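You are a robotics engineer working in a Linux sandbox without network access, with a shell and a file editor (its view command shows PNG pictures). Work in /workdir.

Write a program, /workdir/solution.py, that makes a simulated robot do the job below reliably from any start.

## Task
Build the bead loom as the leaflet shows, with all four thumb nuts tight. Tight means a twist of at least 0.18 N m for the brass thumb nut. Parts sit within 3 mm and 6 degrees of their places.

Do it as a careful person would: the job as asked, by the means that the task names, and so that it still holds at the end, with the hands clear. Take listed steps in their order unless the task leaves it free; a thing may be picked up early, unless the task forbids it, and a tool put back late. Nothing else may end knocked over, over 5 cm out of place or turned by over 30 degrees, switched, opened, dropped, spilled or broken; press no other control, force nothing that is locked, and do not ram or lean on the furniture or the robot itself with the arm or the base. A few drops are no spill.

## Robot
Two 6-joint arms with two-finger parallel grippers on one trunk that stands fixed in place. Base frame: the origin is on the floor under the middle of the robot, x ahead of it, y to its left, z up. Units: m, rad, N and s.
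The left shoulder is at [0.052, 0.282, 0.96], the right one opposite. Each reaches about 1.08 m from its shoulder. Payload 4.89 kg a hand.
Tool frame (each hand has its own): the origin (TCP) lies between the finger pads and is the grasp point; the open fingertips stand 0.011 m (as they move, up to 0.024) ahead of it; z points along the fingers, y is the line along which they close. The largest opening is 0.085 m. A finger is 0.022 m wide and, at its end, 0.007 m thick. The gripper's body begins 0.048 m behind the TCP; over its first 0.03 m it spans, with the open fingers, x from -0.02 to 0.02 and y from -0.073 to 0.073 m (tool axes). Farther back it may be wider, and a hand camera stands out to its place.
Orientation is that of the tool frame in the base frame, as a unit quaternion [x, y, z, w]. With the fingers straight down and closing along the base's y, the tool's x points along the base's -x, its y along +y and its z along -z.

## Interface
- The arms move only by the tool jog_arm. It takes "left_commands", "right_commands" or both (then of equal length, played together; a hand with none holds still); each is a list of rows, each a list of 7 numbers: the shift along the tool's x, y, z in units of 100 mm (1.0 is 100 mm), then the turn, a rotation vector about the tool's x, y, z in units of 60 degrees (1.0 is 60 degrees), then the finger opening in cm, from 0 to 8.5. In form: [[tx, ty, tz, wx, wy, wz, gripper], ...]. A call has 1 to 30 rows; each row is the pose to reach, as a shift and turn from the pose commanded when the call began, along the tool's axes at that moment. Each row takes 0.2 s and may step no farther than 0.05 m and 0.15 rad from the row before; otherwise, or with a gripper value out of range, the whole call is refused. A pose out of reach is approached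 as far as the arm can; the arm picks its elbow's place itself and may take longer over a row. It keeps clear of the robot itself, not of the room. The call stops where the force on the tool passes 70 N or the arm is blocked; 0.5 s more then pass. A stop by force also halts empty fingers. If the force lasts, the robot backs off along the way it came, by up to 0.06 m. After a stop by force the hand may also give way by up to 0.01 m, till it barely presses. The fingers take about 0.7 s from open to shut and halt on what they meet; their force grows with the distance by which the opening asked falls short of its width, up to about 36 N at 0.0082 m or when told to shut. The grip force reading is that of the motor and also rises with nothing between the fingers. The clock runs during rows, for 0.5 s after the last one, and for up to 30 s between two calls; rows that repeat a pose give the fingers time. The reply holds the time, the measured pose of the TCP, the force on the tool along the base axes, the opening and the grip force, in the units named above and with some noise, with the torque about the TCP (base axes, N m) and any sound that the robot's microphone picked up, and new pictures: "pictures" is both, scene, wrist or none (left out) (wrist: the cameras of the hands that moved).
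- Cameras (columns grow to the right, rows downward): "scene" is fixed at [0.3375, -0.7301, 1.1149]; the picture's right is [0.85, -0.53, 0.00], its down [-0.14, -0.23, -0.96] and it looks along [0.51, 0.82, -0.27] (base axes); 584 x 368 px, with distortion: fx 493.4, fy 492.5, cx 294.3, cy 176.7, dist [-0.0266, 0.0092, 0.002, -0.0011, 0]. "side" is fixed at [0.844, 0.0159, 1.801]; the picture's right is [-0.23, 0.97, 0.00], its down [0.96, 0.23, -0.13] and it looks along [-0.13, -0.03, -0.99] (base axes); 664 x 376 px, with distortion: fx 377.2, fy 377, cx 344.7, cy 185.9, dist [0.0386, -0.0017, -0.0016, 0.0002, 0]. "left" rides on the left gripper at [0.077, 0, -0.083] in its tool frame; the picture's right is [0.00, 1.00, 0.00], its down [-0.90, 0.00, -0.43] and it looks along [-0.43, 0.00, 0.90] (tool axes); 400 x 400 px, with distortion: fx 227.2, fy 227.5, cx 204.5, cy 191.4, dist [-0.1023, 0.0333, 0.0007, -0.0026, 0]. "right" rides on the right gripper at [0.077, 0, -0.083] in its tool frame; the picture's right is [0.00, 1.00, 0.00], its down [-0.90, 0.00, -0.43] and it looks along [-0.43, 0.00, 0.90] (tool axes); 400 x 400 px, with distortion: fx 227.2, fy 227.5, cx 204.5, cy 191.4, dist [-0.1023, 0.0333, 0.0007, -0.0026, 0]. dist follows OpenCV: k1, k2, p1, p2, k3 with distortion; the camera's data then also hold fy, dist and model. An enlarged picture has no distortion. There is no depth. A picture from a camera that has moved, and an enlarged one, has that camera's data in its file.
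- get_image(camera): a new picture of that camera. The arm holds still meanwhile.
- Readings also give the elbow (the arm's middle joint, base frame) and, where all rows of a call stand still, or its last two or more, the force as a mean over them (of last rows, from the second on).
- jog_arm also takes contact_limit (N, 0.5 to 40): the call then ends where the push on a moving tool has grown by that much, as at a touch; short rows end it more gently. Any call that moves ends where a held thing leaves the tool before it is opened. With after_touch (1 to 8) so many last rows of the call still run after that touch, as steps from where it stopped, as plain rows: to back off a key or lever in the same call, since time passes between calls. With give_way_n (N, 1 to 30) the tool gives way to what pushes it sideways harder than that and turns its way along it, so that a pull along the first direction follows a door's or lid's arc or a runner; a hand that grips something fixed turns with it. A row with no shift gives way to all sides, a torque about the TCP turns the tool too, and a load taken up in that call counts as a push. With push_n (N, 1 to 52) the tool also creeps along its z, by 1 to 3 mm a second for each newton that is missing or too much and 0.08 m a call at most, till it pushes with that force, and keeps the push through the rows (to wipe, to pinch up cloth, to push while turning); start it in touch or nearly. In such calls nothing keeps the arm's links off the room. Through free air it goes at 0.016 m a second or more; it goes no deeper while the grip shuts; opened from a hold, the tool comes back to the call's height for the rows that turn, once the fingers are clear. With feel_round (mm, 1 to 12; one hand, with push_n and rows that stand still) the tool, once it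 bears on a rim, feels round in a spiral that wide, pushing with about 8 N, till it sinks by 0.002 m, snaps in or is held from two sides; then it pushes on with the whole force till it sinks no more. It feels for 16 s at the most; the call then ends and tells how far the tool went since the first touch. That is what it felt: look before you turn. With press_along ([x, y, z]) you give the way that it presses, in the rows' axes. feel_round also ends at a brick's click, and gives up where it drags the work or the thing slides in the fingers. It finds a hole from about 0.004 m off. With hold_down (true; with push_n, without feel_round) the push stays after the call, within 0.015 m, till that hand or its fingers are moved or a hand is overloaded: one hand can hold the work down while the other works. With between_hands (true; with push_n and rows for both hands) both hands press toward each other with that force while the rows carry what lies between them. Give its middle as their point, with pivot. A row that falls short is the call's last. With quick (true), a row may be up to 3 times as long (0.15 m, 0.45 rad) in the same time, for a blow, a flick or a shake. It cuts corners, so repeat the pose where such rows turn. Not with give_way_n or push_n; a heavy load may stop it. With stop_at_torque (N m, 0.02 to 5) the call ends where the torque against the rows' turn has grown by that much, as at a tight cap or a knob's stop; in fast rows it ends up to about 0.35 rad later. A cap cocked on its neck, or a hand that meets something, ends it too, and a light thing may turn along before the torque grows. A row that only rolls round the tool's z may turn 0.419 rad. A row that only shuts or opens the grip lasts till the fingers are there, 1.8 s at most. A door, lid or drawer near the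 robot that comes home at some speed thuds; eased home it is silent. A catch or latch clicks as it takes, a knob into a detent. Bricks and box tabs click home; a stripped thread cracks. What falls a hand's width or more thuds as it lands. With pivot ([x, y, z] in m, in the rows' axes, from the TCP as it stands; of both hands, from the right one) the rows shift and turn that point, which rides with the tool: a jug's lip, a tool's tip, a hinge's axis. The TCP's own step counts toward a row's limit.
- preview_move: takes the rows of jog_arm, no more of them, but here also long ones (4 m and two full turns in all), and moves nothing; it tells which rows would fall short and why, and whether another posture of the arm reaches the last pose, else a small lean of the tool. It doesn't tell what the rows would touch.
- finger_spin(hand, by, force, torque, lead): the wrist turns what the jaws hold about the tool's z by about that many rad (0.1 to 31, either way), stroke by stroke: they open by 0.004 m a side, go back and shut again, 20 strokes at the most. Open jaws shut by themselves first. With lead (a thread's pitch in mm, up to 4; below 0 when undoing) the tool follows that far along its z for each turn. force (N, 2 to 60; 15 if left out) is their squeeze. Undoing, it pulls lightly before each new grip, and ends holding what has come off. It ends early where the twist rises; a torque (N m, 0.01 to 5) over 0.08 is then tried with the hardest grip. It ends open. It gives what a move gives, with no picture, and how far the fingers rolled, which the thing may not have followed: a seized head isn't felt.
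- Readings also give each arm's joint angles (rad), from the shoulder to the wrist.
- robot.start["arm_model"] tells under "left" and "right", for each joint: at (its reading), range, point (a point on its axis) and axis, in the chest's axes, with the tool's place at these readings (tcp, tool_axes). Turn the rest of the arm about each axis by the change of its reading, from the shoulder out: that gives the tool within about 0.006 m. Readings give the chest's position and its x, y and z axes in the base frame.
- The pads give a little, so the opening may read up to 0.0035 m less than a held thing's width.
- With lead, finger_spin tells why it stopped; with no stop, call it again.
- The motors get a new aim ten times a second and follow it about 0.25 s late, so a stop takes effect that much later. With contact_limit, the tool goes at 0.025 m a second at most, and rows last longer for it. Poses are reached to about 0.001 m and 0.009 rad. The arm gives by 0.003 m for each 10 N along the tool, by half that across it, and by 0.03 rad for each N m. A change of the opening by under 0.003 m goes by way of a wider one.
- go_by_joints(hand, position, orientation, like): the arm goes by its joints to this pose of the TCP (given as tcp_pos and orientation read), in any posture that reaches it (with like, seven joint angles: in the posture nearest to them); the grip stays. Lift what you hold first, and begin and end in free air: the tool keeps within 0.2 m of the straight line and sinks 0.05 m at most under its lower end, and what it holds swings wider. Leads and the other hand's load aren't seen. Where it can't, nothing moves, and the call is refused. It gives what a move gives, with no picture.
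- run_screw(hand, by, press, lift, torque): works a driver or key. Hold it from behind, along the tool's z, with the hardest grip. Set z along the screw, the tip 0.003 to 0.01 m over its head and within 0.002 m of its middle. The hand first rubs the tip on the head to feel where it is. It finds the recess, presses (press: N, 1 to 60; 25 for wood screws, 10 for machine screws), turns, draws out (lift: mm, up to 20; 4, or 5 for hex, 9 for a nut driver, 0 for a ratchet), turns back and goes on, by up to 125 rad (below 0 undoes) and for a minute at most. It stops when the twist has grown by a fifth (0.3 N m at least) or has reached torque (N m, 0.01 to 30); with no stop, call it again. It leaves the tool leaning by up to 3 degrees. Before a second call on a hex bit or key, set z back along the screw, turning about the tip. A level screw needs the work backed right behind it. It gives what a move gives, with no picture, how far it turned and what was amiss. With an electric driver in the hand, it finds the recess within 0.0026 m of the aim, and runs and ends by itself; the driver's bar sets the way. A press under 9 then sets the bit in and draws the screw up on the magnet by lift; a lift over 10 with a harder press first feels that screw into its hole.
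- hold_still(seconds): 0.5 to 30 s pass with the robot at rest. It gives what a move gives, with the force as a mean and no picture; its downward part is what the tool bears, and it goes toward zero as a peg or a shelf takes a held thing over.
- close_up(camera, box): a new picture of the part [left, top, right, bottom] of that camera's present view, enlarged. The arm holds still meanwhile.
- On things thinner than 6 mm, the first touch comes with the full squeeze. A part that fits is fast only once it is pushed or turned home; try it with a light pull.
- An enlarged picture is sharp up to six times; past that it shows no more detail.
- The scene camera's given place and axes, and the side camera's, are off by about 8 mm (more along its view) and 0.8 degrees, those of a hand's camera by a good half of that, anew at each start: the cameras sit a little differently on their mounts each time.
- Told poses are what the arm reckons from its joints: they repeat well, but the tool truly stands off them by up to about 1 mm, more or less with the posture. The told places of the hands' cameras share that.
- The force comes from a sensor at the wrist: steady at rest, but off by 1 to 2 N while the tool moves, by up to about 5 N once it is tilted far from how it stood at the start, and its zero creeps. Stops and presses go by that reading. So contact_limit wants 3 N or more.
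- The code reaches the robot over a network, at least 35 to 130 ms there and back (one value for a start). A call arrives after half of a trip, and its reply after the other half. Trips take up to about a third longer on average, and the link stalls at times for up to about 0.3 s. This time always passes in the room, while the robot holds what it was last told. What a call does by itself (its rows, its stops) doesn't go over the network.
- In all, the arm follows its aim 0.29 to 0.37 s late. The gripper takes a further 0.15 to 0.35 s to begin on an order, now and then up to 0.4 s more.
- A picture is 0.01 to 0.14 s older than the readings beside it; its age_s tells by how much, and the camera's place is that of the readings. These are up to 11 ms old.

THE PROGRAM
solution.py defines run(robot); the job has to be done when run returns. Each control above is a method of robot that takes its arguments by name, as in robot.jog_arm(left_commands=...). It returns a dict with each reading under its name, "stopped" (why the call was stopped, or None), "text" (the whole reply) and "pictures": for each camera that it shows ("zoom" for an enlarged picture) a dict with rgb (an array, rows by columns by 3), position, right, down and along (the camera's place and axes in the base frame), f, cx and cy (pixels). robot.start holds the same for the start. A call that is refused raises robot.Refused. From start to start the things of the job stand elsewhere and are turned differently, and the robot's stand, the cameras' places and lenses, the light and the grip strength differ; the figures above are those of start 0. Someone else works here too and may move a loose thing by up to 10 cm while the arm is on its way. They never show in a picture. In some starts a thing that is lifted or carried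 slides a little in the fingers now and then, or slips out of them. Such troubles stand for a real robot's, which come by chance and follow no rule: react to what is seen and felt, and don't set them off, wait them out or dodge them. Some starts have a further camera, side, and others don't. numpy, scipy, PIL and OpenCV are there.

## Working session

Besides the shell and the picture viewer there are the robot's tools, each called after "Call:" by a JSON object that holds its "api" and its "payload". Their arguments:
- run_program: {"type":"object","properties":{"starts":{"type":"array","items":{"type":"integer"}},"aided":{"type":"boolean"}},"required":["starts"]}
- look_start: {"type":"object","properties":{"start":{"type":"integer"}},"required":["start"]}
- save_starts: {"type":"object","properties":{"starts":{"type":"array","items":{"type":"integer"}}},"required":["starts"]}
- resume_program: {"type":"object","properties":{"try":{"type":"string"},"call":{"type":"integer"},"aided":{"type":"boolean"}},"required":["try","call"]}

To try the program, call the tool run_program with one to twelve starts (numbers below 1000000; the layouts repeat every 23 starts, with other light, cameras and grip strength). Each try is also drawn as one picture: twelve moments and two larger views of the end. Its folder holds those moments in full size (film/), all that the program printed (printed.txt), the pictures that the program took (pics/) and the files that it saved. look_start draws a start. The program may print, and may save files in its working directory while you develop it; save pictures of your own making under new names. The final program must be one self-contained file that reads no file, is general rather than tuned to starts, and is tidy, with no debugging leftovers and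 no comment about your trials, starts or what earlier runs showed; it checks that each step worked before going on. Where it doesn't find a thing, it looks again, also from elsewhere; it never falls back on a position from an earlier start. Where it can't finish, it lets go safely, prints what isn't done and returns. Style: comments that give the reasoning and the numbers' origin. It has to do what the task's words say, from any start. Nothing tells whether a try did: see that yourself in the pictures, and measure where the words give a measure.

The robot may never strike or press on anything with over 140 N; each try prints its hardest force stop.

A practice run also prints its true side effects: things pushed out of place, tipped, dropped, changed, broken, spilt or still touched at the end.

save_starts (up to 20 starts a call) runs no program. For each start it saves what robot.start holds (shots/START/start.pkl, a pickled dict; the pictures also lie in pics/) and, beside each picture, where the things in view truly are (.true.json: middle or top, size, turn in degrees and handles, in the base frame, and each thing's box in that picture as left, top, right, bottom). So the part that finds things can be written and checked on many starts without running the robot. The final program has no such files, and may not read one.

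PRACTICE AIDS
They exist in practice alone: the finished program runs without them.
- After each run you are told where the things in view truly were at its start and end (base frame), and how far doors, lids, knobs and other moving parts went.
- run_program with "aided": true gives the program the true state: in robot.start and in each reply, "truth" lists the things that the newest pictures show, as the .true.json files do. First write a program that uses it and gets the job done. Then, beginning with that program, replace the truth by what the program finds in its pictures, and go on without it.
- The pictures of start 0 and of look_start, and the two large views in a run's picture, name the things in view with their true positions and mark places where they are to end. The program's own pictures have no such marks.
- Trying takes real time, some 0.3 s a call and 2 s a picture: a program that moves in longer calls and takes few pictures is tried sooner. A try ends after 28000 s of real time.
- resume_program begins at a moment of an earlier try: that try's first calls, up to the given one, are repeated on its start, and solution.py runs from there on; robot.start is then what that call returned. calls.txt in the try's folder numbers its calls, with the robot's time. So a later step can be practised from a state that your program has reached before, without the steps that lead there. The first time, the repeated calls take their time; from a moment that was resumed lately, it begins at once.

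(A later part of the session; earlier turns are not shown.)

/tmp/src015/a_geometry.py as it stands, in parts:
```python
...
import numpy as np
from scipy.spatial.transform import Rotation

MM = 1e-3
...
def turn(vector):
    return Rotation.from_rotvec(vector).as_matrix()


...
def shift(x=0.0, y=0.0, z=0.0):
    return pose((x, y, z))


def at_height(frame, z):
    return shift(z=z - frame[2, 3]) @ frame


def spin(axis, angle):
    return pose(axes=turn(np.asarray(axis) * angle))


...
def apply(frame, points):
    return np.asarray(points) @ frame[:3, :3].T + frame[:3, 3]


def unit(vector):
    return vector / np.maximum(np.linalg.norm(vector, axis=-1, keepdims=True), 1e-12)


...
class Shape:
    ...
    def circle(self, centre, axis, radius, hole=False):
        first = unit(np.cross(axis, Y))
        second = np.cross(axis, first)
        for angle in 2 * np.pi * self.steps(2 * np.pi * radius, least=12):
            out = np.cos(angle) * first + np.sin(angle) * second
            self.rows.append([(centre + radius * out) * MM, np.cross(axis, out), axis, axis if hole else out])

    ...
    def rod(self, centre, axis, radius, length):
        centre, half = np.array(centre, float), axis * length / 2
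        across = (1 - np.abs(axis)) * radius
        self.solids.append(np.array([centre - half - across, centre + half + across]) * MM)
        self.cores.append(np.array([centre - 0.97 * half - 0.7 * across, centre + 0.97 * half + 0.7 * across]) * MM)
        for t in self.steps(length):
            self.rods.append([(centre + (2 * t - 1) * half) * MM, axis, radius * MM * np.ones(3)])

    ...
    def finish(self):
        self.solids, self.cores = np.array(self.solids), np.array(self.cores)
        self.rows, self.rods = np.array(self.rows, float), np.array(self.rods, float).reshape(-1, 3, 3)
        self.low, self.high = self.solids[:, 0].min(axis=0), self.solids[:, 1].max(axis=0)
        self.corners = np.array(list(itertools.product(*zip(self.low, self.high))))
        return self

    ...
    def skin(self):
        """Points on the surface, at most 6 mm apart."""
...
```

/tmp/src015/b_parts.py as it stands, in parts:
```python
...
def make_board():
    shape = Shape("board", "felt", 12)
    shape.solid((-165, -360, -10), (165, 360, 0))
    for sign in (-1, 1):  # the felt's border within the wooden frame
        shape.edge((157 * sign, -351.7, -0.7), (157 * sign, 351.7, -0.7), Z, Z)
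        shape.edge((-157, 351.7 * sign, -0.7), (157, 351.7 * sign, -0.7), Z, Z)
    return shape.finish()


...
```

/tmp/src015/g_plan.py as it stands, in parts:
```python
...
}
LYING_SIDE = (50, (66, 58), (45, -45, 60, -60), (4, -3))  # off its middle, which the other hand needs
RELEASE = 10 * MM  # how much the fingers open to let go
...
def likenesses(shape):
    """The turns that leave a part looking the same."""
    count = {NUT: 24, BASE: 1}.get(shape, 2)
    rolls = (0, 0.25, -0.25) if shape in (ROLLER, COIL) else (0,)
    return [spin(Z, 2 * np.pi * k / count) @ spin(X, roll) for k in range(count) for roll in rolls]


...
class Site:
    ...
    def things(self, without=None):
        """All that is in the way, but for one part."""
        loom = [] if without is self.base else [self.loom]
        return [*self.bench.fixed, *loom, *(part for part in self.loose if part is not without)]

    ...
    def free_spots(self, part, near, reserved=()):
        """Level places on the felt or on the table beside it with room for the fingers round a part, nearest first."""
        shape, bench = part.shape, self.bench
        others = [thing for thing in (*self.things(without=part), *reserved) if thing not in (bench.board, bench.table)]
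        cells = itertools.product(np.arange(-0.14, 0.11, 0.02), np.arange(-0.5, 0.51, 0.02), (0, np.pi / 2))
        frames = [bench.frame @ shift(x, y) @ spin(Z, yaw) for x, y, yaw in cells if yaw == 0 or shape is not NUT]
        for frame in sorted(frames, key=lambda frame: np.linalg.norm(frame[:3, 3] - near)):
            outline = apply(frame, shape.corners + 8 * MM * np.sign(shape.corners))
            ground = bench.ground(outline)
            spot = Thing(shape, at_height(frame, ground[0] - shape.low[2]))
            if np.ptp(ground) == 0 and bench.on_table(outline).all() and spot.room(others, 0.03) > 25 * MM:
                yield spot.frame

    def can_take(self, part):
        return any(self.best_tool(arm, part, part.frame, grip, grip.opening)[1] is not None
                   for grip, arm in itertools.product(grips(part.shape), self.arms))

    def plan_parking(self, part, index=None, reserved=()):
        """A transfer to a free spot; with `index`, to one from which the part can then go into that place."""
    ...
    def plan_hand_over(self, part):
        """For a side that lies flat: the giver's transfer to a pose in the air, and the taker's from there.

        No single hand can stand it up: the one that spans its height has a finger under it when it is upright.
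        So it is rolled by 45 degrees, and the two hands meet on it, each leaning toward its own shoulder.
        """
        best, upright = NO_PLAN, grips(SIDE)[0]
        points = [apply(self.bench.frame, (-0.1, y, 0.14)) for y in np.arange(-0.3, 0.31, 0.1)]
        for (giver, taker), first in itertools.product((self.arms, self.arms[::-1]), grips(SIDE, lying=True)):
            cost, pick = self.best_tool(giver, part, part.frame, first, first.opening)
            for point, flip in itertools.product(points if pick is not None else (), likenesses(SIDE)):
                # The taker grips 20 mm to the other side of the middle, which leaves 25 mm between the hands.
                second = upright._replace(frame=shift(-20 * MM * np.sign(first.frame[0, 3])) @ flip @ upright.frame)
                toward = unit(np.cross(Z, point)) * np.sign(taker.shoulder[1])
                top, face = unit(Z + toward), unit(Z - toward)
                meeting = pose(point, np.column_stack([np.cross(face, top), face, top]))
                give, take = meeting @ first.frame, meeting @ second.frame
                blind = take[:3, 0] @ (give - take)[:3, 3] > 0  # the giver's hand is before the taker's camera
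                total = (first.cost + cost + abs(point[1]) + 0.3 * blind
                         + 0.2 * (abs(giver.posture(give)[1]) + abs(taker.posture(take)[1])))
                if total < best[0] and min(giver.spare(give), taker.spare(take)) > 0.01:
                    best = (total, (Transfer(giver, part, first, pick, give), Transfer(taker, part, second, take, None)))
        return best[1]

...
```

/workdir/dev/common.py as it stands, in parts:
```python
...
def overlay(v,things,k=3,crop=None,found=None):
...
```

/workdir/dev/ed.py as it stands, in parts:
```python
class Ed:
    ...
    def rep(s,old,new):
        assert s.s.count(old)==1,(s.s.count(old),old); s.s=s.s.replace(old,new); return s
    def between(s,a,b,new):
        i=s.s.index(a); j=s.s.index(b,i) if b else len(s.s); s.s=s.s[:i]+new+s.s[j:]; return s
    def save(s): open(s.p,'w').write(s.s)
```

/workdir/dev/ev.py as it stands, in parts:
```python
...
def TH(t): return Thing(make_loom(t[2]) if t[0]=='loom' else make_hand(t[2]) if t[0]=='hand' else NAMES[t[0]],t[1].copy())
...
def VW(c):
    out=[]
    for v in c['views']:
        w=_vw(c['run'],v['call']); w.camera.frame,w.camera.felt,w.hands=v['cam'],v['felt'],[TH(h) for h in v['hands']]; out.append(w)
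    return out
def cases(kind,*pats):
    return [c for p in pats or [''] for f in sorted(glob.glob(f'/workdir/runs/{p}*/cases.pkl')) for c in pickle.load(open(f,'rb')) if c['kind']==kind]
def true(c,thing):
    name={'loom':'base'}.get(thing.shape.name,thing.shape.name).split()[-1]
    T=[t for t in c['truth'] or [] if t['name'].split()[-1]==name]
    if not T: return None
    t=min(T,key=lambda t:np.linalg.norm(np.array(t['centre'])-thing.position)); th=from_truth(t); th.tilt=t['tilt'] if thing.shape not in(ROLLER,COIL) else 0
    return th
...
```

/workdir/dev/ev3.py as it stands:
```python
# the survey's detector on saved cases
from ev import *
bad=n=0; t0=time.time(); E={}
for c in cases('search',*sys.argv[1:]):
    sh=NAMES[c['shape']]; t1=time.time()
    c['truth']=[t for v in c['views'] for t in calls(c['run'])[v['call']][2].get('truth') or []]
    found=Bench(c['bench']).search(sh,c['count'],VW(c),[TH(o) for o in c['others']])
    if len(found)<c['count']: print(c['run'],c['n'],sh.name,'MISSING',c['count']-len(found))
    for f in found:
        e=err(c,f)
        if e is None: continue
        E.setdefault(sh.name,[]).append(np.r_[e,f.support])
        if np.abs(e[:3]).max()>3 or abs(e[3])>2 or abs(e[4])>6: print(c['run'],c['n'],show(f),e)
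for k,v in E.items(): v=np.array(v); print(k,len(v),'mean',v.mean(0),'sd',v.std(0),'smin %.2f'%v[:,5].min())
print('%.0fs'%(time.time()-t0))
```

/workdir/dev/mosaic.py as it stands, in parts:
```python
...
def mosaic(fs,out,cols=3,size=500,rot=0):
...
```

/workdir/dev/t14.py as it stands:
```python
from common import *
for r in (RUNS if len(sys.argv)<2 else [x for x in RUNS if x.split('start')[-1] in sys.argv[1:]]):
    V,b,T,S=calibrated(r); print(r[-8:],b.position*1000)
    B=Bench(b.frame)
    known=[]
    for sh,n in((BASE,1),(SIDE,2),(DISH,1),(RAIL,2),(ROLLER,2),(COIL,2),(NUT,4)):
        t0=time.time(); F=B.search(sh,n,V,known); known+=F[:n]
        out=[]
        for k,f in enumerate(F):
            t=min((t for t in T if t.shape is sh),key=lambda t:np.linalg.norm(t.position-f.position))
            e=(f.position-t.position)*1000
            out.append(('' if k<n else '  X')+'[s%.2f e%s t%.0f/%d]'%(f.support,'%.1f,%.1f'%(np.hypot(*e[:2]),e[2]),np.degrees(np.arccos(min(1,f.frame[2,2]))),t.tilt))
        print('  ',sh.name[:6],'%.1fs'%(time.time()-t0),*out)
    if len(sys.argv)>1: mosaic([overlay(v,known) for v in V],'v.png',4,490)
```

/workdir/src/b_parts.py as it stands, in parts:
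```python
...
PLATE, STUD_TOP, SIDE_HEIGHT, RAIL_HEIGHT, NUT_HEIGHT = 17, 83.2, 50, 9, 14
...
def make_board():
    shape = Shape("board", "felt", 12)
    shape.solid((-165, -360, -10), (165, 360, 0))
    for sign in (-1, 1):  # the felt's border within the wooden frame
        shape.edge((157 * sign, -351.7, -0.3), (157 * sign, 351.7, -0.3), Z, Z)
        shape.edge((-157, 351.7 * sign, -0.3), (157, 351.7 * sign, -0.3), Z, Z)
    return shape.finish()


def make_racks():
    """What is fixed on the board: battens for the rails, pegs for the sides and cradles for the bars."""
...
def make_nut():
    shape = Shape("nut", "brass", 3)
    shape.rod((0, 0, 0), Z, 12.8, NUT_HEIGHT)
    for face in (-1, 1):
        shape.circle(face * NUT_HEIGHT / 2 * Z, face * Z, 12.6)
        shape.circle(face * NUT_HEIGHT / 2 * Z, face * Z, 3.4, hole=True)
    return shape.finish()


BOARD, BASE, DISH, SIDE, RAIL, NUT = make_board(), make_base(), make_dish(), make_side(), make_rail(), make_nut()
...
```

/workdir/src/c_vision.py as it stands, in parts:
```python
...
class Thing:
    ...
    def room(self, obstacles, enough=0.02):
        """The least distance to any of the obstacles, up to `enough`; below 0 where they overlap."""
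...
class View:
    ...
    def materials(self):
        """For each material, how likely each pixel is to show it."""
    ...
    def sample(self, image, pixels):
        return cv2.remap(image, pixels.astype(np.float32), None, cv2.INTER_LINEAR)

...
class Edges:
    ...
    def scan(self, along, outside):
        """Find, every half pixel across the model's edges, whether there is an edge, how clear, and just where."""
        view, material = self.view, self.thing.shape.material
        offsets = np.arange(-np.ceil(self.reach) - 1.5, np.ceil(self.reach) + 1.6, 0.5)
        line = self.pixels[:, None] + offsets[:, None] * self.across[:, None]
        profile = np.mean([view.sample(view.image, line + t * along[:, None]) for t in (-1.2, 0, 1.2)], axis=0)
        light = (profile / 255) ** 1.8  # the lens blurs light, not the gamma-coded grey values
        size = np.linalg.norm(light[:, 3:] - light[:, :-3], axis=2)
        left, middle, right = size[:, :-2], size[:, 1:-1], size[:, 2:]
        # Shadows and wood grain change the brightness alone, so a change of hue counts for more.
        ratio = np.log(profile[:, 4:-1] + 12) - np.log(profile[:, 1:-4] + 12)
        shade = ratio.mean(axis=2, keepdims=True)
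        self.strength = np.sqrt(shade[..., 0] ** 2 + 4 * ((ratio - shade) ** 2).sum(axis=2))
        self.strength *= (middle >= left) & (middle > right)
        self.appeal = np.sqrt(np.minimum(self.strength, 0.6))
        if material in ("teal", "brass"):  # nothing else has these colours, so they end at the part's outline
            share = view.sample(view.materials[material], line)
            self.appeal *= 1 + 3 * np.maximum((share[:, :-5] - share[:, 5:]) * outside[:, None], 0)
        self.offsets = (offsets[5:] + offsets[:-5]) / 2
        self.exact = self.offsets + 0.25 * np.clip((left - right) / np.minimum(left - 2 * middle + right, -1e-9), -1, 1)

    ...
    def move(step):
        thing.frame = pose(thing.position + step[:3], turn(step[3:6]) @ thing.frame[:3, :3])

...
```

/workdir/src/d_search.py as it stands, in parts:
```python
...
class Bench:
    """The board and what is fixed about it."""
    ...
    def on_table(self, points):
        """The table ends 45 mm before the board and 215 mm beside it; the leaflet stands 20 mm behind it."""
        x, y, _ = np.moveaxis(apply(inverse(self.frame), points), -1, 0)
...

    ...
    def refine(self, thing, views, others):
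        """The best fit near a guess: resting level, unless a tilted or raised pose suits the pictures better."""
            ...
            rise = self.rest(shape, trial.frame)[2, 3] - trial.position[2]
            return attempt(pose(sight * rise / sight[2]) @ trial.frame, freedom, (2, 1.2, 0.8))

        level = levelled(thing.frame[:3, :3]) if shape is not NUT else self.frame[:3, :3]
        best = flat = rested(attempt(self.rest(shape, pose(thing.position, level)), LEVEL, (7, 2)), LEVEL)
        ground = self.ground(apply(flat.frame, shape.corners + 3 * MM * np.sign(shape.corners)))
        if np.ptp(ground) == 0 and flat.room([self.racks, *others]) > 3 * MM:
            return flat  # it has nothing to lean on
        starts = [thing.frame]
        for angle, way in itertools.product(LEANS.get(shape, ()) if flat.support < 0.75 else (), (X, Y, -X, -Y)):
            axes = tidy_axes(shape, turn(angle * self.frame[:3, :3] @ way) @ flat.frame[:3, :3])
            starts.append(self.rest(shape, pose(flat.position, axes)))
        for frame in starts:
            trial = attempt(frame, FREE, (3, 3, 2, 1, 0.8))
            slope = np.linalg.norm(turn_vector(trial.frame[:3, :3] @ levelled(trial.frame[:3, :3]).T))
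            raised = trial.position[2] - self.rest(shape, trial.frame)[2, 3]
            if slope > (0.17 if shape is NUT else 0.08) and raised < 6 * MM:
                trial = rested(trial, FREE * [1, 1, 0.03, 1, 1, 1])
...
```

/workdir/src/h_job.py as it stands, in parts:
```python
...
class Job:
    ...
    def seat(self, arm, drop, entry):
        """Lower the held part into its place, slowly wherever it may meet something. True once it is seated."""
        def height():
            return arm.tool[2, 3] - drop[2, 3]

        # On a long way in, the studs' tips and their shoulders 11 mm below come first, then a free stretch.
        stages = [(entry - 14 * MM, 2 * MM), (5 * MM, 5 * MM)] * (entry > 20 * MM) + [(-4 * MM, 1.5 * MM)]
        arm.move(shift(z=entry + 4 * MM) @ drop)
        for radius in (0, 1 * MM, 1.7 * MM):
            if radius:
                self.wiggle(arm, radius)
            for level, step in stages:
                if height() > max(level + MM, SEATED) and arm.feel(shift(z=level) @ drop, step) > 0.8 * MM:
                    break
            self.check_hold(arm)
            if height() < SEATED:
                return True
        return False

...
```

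View /workdir/dev/v.png

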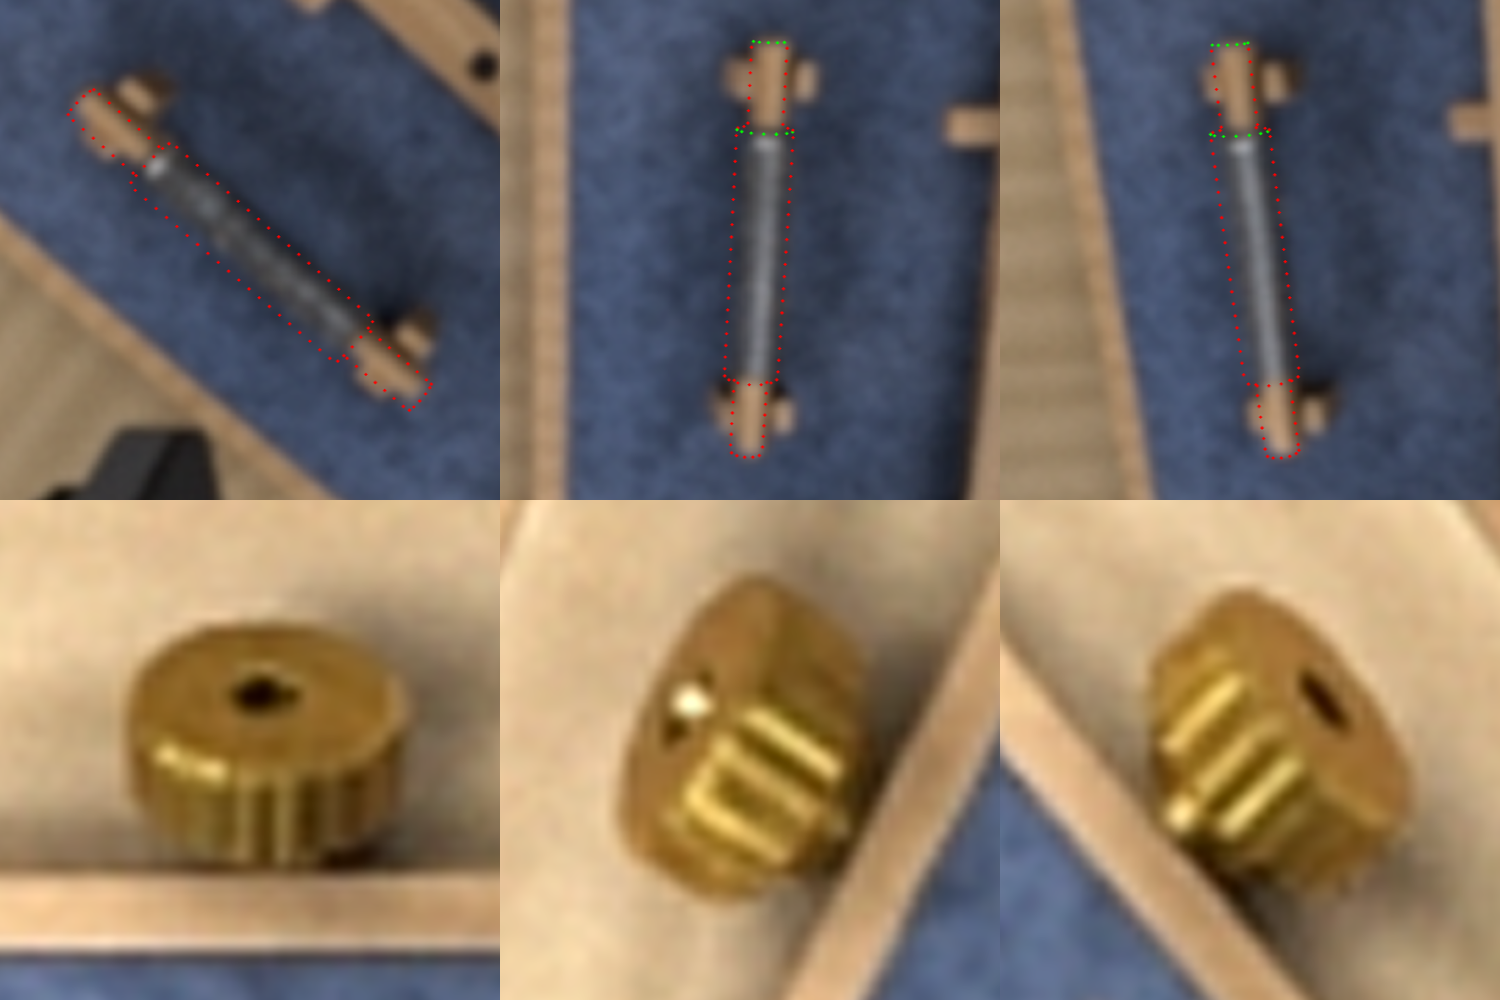

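```bash
cd /workdir/dev; cat > t24.py <<'E'
from ev import *
ims=[]
for c in cases('refine'):
    if c['thing'][0]!='nut': continue
    t=true(c,TH(c['thing'])); v=VW(c)[0]
    r=Bench(c['bench']).refine(TH(c['thing']),[v],[])
    ims.append(overlay(v,[r],k=3,crop=[100,100,300,300]))
mosaic(ims,'v.png',3,500)
E
python3 t24.py; ls ../runs/010_start18/pics | grep png | tr '\n' ' ' | cut -c1-900
```

```text
200_right.png 201_left.png 202_right.png 204_side.png 207_right.png 209_right.png 213_right.png 215_right.png 220_right.png 223_right.png 225_side.png 226_side.png 228_left.png 231_left.png 235_left.png 237_left.png 239_left.png 242_left.png 245_left.png 248_left.png 251_side.png 253_right.png 255_right.png 259_right.png 261_right.png 263_right.png 266_right.png 269_right.png 272_right.png 275_side.png 277_right.png 279_right.png 283_right.png 285_right.png 287_right.png 290_right.png 293_right.png 296_right.png 
```

View /workdir/dev/v.png

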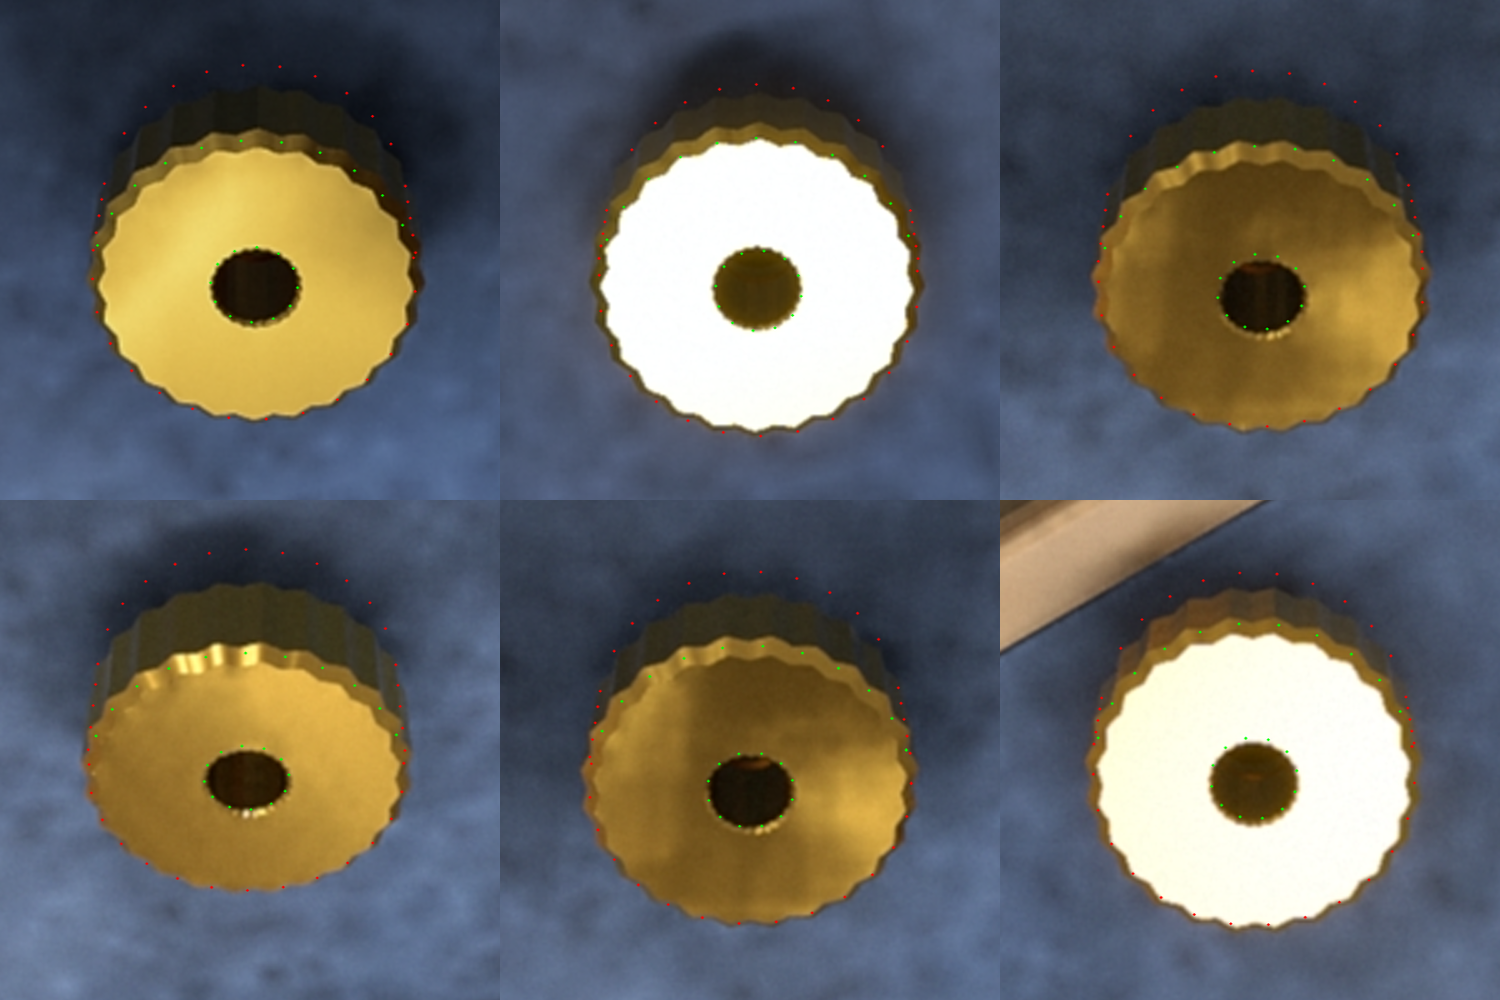

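```bash
cd /workdir/dev; python3 - <<'E'
from ed import Ed
e=Ed('b_parts.py')
e.between('''    shape.rod((0, 0, 0), Z, 12.8, NUT_HEIGHT)''','''    return shape.finish()


BOARD, BASE''','''    shape.rod((0, 0, 2), Z, 12.8, 10)  # the knurled wheel
    shape.rod((0, 0, -5), Z, 7, 4)  # the boss under it
    shape.circle(6.6 * Z, Z, 12.5)
    shape.circle(-2.6 * Z, -Z, 12.5)
    for face in (-1, 1):
        shape.circle(face * NUT_HEIGHT / 2 * Z, face * Z, 3.4, hole=True)
''').save()
e=Ed('c_vision.py')
e.rep('''        if material in ("teal", "brass"):  # nothing else has these colours, so they end at the part's outline
            share = view.sample(view.materials[material], line)
''','''        if material in ("teal", "brass", "steel"):  # where the part's own colour ends, or else the felt begins
            share = view.sample(-view.materials["felt"] if material == "steel" else view.materials[material], line)
''').save()
e=Ed('d_search.py')
e.rep('''        starts = [thing.frame]
''','''        if flat.room([self.board]) < -1.5 * MM:
            flat.support *= 0.7  # there is no room for it to lie flat beside the board
        starts = [thing.frame]
''').save()
E
python3 ev3.py; python3 ev2.py
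```

```text
015_start18 50 coil bar [ 881.4  -278.9   766.57] rot [0.   0.   0.17] s=0.67 [-3.6   2.1   0.57  0.17  0.  ]
015_start18 75 coil bar [ 749.76 -279.75  766.57] rot [-0.    0.   -2.55] s=0.56 [-0.24  1.25  0.57 -2.55  0.  ]
015_start3 25 coil bar [ 881.75 -275.68  766.54] rot [-0.    0.   -3.32] s=0.51 [-3.25  5.32  0.54 -3.32  0.  ]
015_start6 25 coil bar [ 881.49 -232.27  766.62] rot [0.   0.   0.84] s=0.62 [-3.51 -1.27  0.62  0.84  0.  ]
base 4 mean [ 0.18 -0.38  0.4  -0.21  0.    0.74] sd [0.36 0.6  0.31 0.17 0.   0.08] smin 0.63
side 12 mean [ 0.32 -0.27  0.46  0.02  0.    0.83] sd [0.65 0.23 0.26 0.09 0.   0.06] smin 0.75
dish 6 mean [ 0.23  0.33  0.46 -0.45  0.    0.86] sd [0.65 0.86 0.26 0.24 0.   0.03] smin 0.82
rail 12 mean [-0.24  0.7   0.46 -0.05  0.    0.83] sd [0.49 1.12 0.26 0.06 0.   0.1 ] smin 0.65
roller 12 mean [-0.28 -0.12  0.46  0.17  0.    0.76] sd [0.76 0.26 0.26 0.74 0.   0.04] smin 0.65
coil bar 12 mean [-1.75  1.34  0.46 -0.33  0.    0.61] sd [1.19 1.9  0.26 1.27 0.   0.07] smin 0.51
nut 24 mean [-0.14  0.38  0.47  0.   -0.24  0.82] sd [0.82 1.   0.28 0.   0.66 0.05] smin 0.72
48s
dish 84 xy med 0.5 p90 1.3 max 1.4 >2mm 0 yaw p90 0.5 tilted 0 z 0.6 s min 0.54 med 0.71
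base 36 xy med 0.7 p90 1.5 max 1.5 >2mm 0 yaw p90 0.4 tilted 0 z 0.6 s min 0.76 med 0.83
side 48 xy med 0.8 p90 1.2 max 1.4 >2mm 0 yaw p90 0.3 tilted 0 z 0.6 s min 0.88 med 0.93
roller 24 xy med 0.7 p90 1.2 max 1.4 >2mm 0 yaw p90 0.0 tilted 0 z 0.6 s min 0.81 med 0.86
nut 36 xy med 0.9 p90 1.8 max 2.0 >2mm 2 yaw p90 0.0 tilted 0 z 0.6 s min 0.72 med 0.81
9s
```

```bash
cd /workdir/dev; python3 t14.py | cut -c1-200
```

```text
2_start1 [855.8   29.61 749.03]
   base 1.6s [s0.73 e1.1,-1.0 t0/0]
   side 3.1s [s0.89 e1.0,-1.0 t0/0] [s0.89 e0.8,-1.0 t0/0]
   dish 0.3s [s0.88 e1.4,-1.0 t0/0]
   rail 1.2s [s0.93 e1.2,-1.0 t0/0] [s0.91 e1.3,-1.0 t0/0]
   roller 0.5s [s0.78 e0.8,-1.0 t0/0] [s0.80 e1.1,-1.0 t0/0]
   coil b 0.6s [s0.74 e1.7,-1.0 t0/0] [s0.74 e2.1,-1.0 t0/0]
   nut 0.5s [s0.86 e1.7,-1.0 t0/0] [s0.98 e1.1,-1.0 t0/0] [s0.79 e0.5,-1.0 t0/0] [s0.87 e1.4,-1.0 t0/0]
_start11 [860.17  73.3  749.56]
   base 1.3s [s0.75 e1.2,-0.4 t0/0]
   side 3.3s [s0.92 e0.7,-0.4 t0/0] [s0.89 e0.7,-0.4 t0/0]
   dish 0.4s [s0.86 e0.9,-0.4 t0/0]
   rail 1.1s [s0.92 e1.2,-0.4 t0/0] [s0.83 e1.3,-0.4 t0/0]
   roller 0.6s [s0.76 e0.2,-0.4 t0/0] [s0.67 e1.0,-0.4 t0/0]
   coil b 0.7s [s0.60 e1.2,-0.4 t0/0] [s0.59 e1.0,-0.4 t0/0]
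   nut 2.4s [s0.90 e1.1,-0.4 t21/23] [s0.81 e0.9,-0.4 t0/0] [s0.81 e1.5,-0.4 t0/0] [s0.73 e0.5,0.2 t50/51]
_start17 [810.27  72.92 749.66]
   base 1.3s [s0.75 e1.6,-0.3 t0/0]
   side 2.6s [s0.89 e1.0,-0.3 t0/0] [s0.82 e0.9,-0.3 t0/0]
   dish 0.5s [s0.77 e0.9,1.0 t12/11]
   rail 1.2s [s0.88 e1.8,-0.3 t0/0] [s0.89 e1.7,-0.3 t0/0]
   roller 0.6s [s0.75 e1.0,-0.3 t0/0] [s0.67 e1.4,-0.3 t0/0]
   coil b 0.8s [s0.54 e1.0,-0.3 t0/0] [s0.54 e2.4,-0.3 t0/0]
   nut 1.9s [s0.92 e1.2,-0.3 t0/0] [s0.82 e1.3,-0.3 t0/0] [s0.85 e1.9,-0.3 t0/0] [s0.76 e0.7,0.1 t49/54]
2_start2 [625.69 520.13 749.23]
   base 1.3s [s0.83 e0.1,-0.8 t0/0]
   side 3.2s [s0.93 e0.7,-0.8 t0/0] [s0.95 e0.7,-0.8 t0/0]
   dish 0.3s [s0.90 e0.1,-0.8 t0/0]
   rail 1.2s [s0.96 e1.0,-0.8 t0/0] [s0.85 e0.9,-0.8 t0/0]
   roller 0.5s [s0.77 e0.3,-0.8 t0/0] [s0.82 e0.3,-0.8 t0/0]
   coil b 0.8s [s0.75 e0.6,-0.8 t0/0] [s0.63 e1.0,-0.8 t0/0]
   nut 0.4s [s0.94 e0.7,-0.8 t0/0] [s0.93 e0.1,-0.8 t0/0] [s0.93 e1.5,-0.8 t0/0] [s0.95 e0.4,-0.8 t0/0]
2_start5 [859.03 -24.57 749.08]
   base 1.4s [s0.75 e0.4,-0.9 t0/0]
   side 2.3s [s0.90 e1.1,-0.9 t90/90] [s0.86 e0.6,-0.9 t0/0]
   dish 1.0s [s0.80 e0.4,-0.7 t12/13]
   rail 1.2s [s0.80 e0.6,-0.9 t0/0] [s0.78 e0.6,-0.9 t0/0]
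   roller 0.7s [s0.87 e0.4,-0.9 t0/0] [s0.83 e0.2,-0.9 t0/0]
   coil b 0.5s [s0.70 e1.1,-0.9 t0/0] [s0.64 e4.8,-0.9 t0/0]
   nut 1.9s [s0.93 e1.1,-0.9 t0/0] [s0.86 e0.8,-0.2 t21/22] [s0.84 e0.2,-0.9 t0/0] [s0.83 e0.6,-0.9 t0/0]
2_start7 [860.33  22.52 750.1 ]
   base 1.3s [s0.77 e0.8,0.1 t0/0]
   side 2.6s [s0.71 e0.3,0.1 t0/0] [s0.74 e0.5,0.1 t0/0]
   dish 0.3s [s0.78 e1.3,0.1 t0/0]
   rail 1.2s [s0.77 e2.0,0.1 t0/0] [s0.71 e2.1,0.1 t0/0]
   roller 0.6s [s0.71 e0.6,0.1 t0/0] [s0.69 e1.8,0.1 t0/0]
   coil b 0.7s [s0.64 e1.8,0.1 t0/0] [s0.56 e1.5,0.1 t0/0]
   nut 4.0s [s0.75 e1.0,-0.3 t52/56] [s0.69 e2.0,0.1 t0/0] [s0.67 e1.3,0.1 t0/0] [s0.62 e1.6,-3.2 t32/63]
2_start9 [860.35  74.88 749.34]
   base 1.6s [s0.81 e0.7,-0.7 t0/0]
   side 2.2s [s0.94 e0.7,-0.7 t0/0] [s0.80 e0.3,-0.7 t90/90]
   dish 0.4s [s0.89 e0.9,-0.7 t0/0]
   rail 1.2s [s0.91 e0.7,-0.7 t0/0] [s0.93 e0.7,-0.7 t0/0]
   roller 0.7s [s0.78 e0.3,-0.7 t0/0] [s0.70 e0.8,-0.7 t0/0]
   coil b 0.7s [s0.66 e0.4,-0.7 t0/0] [s0.62 e3.2,-0.7 t0/0]
   nut 1.9s [s0.95 e0.8,-0.7 t0/0] [s0.90 e0.5,-0.7 t0/0] [s0.87 e0.4,-0.7 t0/0] [s0.88 e1.0,-0.1 t47/47]
_start13 [861.54 124.65 750.52]
   base 1.4s [s0.81 e1.3,0.5 t0/0]
   side 2.3s [s0.92 e1.3,0.5 t0/0] [s0.90 e0.9,0.5 t90/90]
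   dish 0.3s [s0.87 e1.2,0.5 t0/0]
   rail 1.2s [s0.94 e1.6,0.5 t0/0] [s0.89 e1.6,0.5 t0/0]
   roller 0.7s [s0.73 e1.3,0.5 t0/0] [s0.69 e1.0,0.5 t0/0]
   coil b 0.6s [s0.61 e1.5,0.5 t0/0] [s0.60 e2.8,0.5 t0/0]
   nut 0.4s [s0.85 e1.0,0.5 t0/0] [s0.89 e1.3,0.5 t0/0] [s0.86 e1.5,0.5 t0/0] [s0.90 e1.4,0.5 t0/0]
```

```bash
cd /workdir/dev; python3 - <<'E'
from ed import Ed
Ed('b_parts.py').rep('''(157 * sign, -351.7, -0.3), (157 * sign, 351.7, -0.3)''','''(157 * sign, -351.7, -0.7), (157 * sign, 351.7, -0.7)''').rep('''(-157, 351.7 * sign, -0.3), (157, 351.7 * sign, -0.3)''','''(-157, 351.7 * sign, -0.7), (157, 351.7 * sign, -0.7)''').save()
Ed('a_geometry.py').rep("from scipy.spatial.transform","from scipy.spatial import cKDTree\nfrom scipy.spatial.transform").save()
e=Ed('g_plan.py')
e.rep("(45, -45, 60, -60), (4, -3))","(45, -45, 60, -60), (4, -3.5))")
e.between("        others = [thing for thing in (*self.things(without=part), *reserved)","    def can_take",'''        others = [thing for thing in (*self.things(without=part), *reserved) if thing not in (bench.board, bench.table)]
        crowd = cKDTree(np.concatenate([apply(thing.frame, thing.shape.skin)[:, :2] for thing in others]))
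        # The fingers need 22 mm at the middle of its long sides, or all round a nut; 10 mm do elsewhere.
        probes = shape.skin[shape.skin[:, 2] == shape.high[2]]
        needed = np.where(np.abs(probes[:, 0]) < 25 * MM, 22 * MM, 10 * MM)
        cells = itertools.product(np.arange(-0.14, 0.11, 0.01), np.arange(-0.5, 0.51, 0.02), (0, np.pi / 2))
        frames = [bench.frame @ shift(x, y) @ spin(Z, yaw) for x, y, yaw in cells if yaw == 0 or shape is not NUT]
        for frame in sorted(frames, key=lambda frame: np.linalg.norm(frame[:3, 3] - near)):
            outline = apply(frame, shape.corners + 8 * MM * np.sign(shape.corners))
            ground = bench.ground(outline)
            if np.ptp(ground) == 0 and bench.on_table(outline).all():
                if (crowd.query(apply(frame, probes)[:, :2], distance_upper_bound=0.03)[0] > needed).all():
                    yield at_height(frame, ground[0] - shape.low[2])

''')
e.rep('''        points = [apply(self.bench.frame, (-0.1, y, 0.14)) for y in np.arange(-0.3, 0.31, 0.1)]
''','''        meetings = [(apply(self.bench.frame, (-0.1, y, 0.14)), aside, flip) for y in np.arange(-0.3, 0.31, 0.1)
                    for aside in (0, 0.35, -0.35) for flip in likenesses(SIDE)]
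''')
e.rep("            for point, flip in itertools.product(points if pick is not None else (), likenesses(SIDE)):","            for point, aside, flip in meetings if first.cost + cost < best[0] else ():")
e.rep("toward = unit(np.cross(Z, point)) * np.sign(taker.shoulder[1])","toward = turn(aside * Z) @ unit(np.cross(Z, point)) * np.sign(taker.shoulder[1])")
e.rep("total = (first.cost + cost + abs(point[1]) + 0.3 * blind","total = (first.cost + cost + abs(point[1]) + 0.5 * abs(aside) + 0.3 * blind")
e.save()
e=Ed('h_job.py')
e.between("        # On a long way in, the studs'","        arm.move(shift(z=entry + 4 * MM) @ drop)\n        for radius",'''        stages = [(-4 * MM, 1.5 * MM)]
        if entry > 25 * MM:  # the studs' tips and their shoulders 11 mm below come first, then a free stretch
            stages = [(entry - 19 * MM, 2 * MM), (5 * MM, 5 * MM), *stages]
''')
e.rep("for radius in (0, 1 * MM, 1.7 * MM):","for radius in (0, 1.5 * MM, 2 * MM):")
e.save()
E
python3 dry.py 0 4 5 6 7 9 10 > d1.txt & python3 dry.py 11 12 13 14 17 18 > d2.txt; wait; cat d1.txt d2.txt | sed 's/ sp[-0-9]*\/[-0-9]*//g' | cut -c1-420
```

```text
0 [0.81 0.02] 17 2s worst 1 R nut(-41,-73) PARK(-109,-99) | R nut(-62,-135) PARK(-99,100) | L base(64,0) PARK(-5,-7) | R dish(-112,-2) g0.40 | L side(0,245) | L side(0,190) | L roll(74,309) g0.08 | L roll(-60,309) | R coil(74,-306) | R coil(-60,-306) g0.08 | R rail(0,-240) | R rail(0,-190) | R nut(-109,-99) | L nut(-99,100) | R nut(-180,-57) | R nut(-175,-123) g0.15 lean0.53 lean0.15 PARK(-140,-119) | L nut(-140,-119
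4 [0.81 0.12] 17 26s worst 25 L dish(-64,104) PARK(-59,420) | R nut(-103,-90) PARK(-99,-399) | L base(64,0) PARK(-65,-21) | L dish(-59,420) | L side(-33,204) g0.30 | L side(0,245) | L roll(74,309) | L roll(-60,309) | R coil(74,-306) | L coil(-60,-306) lean0.25 | R rail(0,-240) | R rail(0,-190) g0.12 | R nut(-99,-399) | L nut(-151,-138) | R nut(42,-394) | R nut(-176,-226) lean0.40 PARK(-140,-219) | L nut(-140,-219)
5 [ 0.86 -0.02] 17 2s worst 0 L nut(-42,-71) g0.15 lean0.15 lean0.15 PARK(-9,240) | L nut(-23,-14) PARK(-89,240) | R base(65,0) PARK(-55,6) | L dish(-181,-84) g0.40 lean0.23 | L side(0,190) g0.12 | L side(53,411) g0.45 lean0.79 HANDOVER u45 ok | L roll(75,308) | L roll(-59,308) lean0.25 | R coil(75,-306) | R coil(-59,-306) | R rail(0,-240) | R rail(0,-190) g0.25 | L nut(-9,240) | R nut(-121,-346) | L nut(-89,240) | L
6 [0.81 0.07] 16 56s worst 55 L dish(-59,7) PARK(-59,420) | L nut(-42,-106) PARK(-130,-99) | L base(64,0) PARK(-35,-7) | L dish(-59,420) | L side(0,190) | L side(0,245) | L roll(74,309) | L roll(-60,309) | R coil(74,-306) | R coil(-60,-306) lean0.25 | R rail(0,-240) | R rail(0,-190) g0.25 | R nut(-148,-32) | L nut(-142,105) | R nut(-130,-99) | R nut(-182,-157)
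7 [0.86 0.02] 17 29s worst 27 L dish(-68,92) PARK(-69,420) | L base(65,0) PARK(-45,-21) | L dish(-69,420) | L side(0,245) g0.12 | L side(0,190) | L roll(75,309) lean0.25 | L roll(-59,309) | R coil(75,-306) | R coil(-59,-306) g0.08 | R rail(0,-240) | R rail(0,-190) g0.25 | R nut(-127,13) | L nut(-179,165) | L nut(-172,85) g0.30 lean0.68 lean0.30 PARK(-140,80) | L nut(-140,80) | R nut(-172,-248) g0.30 lean0.80 lean0.30
9 [0.86 0.07] 17 1s worst 0 L dish(-126,102) PARK(-130,480) | L nut(-153,-78) PARK(-140,240) | L base(65,0) PARK(-84,-7) | L dish(-130,480) | L side(0,190) | L side(-78,391) g0.85 lean0.79 HANDOVER u45 ok | L roll(75,309) | L roll(-59,309) | R coil(75,-306) | R coil(-59,-306) lean0.25 | R rail(0,-240) | R rail(0,-190) | L nut(-140,240) | L nut(14,264) | R nut(-159,-324) | R nut(-173,-167) g0.15 lean0.67 lean0.15 PARK
10 [ 0.86 -0.02] 17 32s worst 31 L dish(-44,93) g0.15 PARK(-39,420) | R nut(-37,-3) PARK(-39,-399) | R base(65,0) PARK(-55,6) | L dish(-39,420) | L side(0,245) g0.12 | L side(0,190) | L roll(75,308) | L roll(-59,308) lean0.25 | R coil(75,-306) | R coil(-59,-306) | R rail(0,-240) | R rail(0,-190) g0.25 | L nut(-138,-59) | R nut(-39,-399) | R nut(-103,-340) | R nut(-173,-231) g0.15 lean0.67 lean0.15 PARK(-140,-239) | R
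11 [0.86 0.07] 18 27s worst 26 L dish(-112,43) PARK(-109,420) | R nut(-60,-143) PARK(-49,-399) | L base(65,0) PARK(-75,-21) | L dish(-109,420) | L side(0,190) | L side(-32,262) | L roll(75,309) | L roll(-59,309) | R coil(75,-306) | R coil(-59,-306) lean0.25 | R rail(0,-240) | R rail(0,-190) | R nut(-49,-399) | L nut(-163,-108) | L nut(-172,197) g0.15 lean0.74 lean0.15 PARK(-140,200) | L nut(-140,200) | R nut(-99,-370
12 [0.86 0.02] 18 7s worst 5 L dish(-53,13) PARK(-120,420) | R nut(-24,-112) PARK(-19,-399) | L base(65,0) PARK(-55,-7) | L dish(-120,420) | L side(0,190) | L side(84,400) g0.75 lean0.79 HANDOVER u45 ok | L roll(75,309) g0.08 | L roll(-59,309) | R coil(75,-306) | R coil(-59,-306) g0.08 | R rail(0,-240) | R rail(0,-190) g0.25 | R nut(-19,-399) | L nut(-181,3) | R nut(-177,-272) lean0.28 PARK(-140,-279) | R nut(-140,-2
13 [0.86 0.12] 18 2s worst 0 L dish(-74,75) PARK(50,220) | L side(-162,227) PARK(-69,460) | L nut(-153,-93) PARK(-140,160) | L nut(-105,-34) PARK(-140,220) | L base(46,13) PARK(-104,-21) | L dish(50,220) | L side(-69,460) | L side(120,390) g0.85 lean0.79 HANDOVER u45 ok | L roll(75,309) | L roll(-59,309) | R coil(-59,-306) | R coil(75,-306) g0.08 lean0.25 | R rail(0,-240) | R rail(0,-190) | L nut(-88,192) | L nut(-14
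14 [0.81 0.12] 18 9s worst 7 R dish(-84,-109) PARK(-99,-419) | R nut(-99,-16) PARK(30,-399) | L nut(-132,129) PARK(-130,400) | L base(64,0) PARK(-74,-7) | R dish(-99,-419) | L side(0,190) | L side(0,245) | L roll(74,309) | L roll(-60,309) | R coil(74,-306) | L coil(-60,-306) lean0.25 | R rail(0,-240) | R rail(0,-190) | R nut(30,-399) | L nut(-130,400) | R nut(-18,-392) | R nut(-175,-17) lean0.40 PARK(-140,-199) | R n
17 [0.81 0.07] 16 2s worst 0 L nut(-20,81) PARK(-130,80) | L base(64,0) PARK(-35,-7) | L dish(-111,380) lean0.19 | L side(0,190) | L side(0,245) | L roll(74,309) | L roll(-60,309) | R coil(74,-306) | R coil(-60,-306) lean0.25 | R rail(0,-240) | R rail(0,-190) g0.25 | L nut(-130,80) | L nut(-74,154) | R nut(-43,-375) | L nut(-173,210) g0.30 lean0.64 lean0.30 PARK(-140,200) | L nut(-140,200)
18 [0.81 0.02] 16 1s worst 0 R dish(-107,-96) PARK(-120,-99) | L base(64,0) PARK(-5,-7) | L dish(-120,-99) | L side(0,245) | L side(0,190) | L roll(74,309) g0.08 | L roll(-60,309) | R coil(74,-306) | R coil(-60,-306) g0.08 | R rail(0,-240) | R rail(0,-190) | R nut(-52,-357) | L nut(-149,-8) | L nut(-182,52) | L nut(-174,176) g0.15 lean0.67 lean0.15 PARK(-140,180) | L nut(-140,180)
```

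```bash
cd /workdir/dev; python3 -m cProfile -s cumtime dry.py 6 | head -30 | cut -c1-160
```

```text
6 [0.81 0.07] 16 63s worst 61 L dish(-59,7) sp157/216 PARK(-59,420) | L nut(-42,-106) sp85/146 PARK(-130,-99) | L base(64,0) sp51/116 PARK(-35,-7) | L dish(-59,
         31427290 function calls (31410462 primitive calls) in 64.367 seconds

   Ordered by: cumulative time

   ncalls  tottime  percall  cumtime  percall filename:lineno(function)
    400/1    0.004    0.000   64.368   64.368 {built-in method builtins.exec}
        1    0.000    0.000   64.368   64.368 dry.py:1(<module>)
       16    0.000    0.000   63.250    3.953 h_job.py:398(step)
       61    0.047    0.001   62.378    1.023 g_plan.py:121(plan)
    14434    0.389    0.000   62.352    0.004 g_plan.py:99(best_tool)
        3    0.000    0.000   61.427   20.476 h_job.py:428(move_base)
        2    0.001    0.000   61.377   30.689 g_plan.py:164(plan_parking)
    26400   13.920    0.001   47.515    0.002 c_vision.py:31(room)
  1041617   19.546    0.000   19.546    0.000 {method 'reduce' of 'numpy.ufunc' objects}
   350180    0.153    0.000   17.195    0.000 {method 'all' of 'numpy.ndarray' objects}
   352639    0.092    0.000   17.045    0.000 _methods.py:66(_all)
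    83588    1.678    0.000   12.665    0.000 f_arm.py:64(posture)
   430074   10.620    0.000   10.671    0.000 a_geometry.py:46(apply)
   251159    2.834    0.000    9.414    0.000 numeric.py:1556(cross)
    29833    0.063    0.000    9.312    0.000 f_arm.py:75(spare)
   754995    1.566    0.000    5.995    0.000 numeric.py:1482(moveaxis)
  1509991    2.373    0.000    3.745    0.000 numeric.py:1420(normalize_axis_tuple)
    40397    1.052    0.000    3.300    0.000 a_geometry.py:73(box_distance)
   386622    1.246    0.000    2.455    0.000 a_geometry.py:42(inverse)
   273575    0.823    0.000    1.813    0.000 _linalg.py:2623(norm)
   428411    0.499    0.000    1.353    0.000 a_geometry.py:24(pose)
       23    0.000    0.000    1.342    0.058 g_plan.py:137(plan_fitting)
       57    0.003    0.000    1.285    0.023 __init__.py:1(<module>)
    40440    0.024    0.000    1.266    0.000 {method 'max' of 'numpy.ndarray' objects}
```

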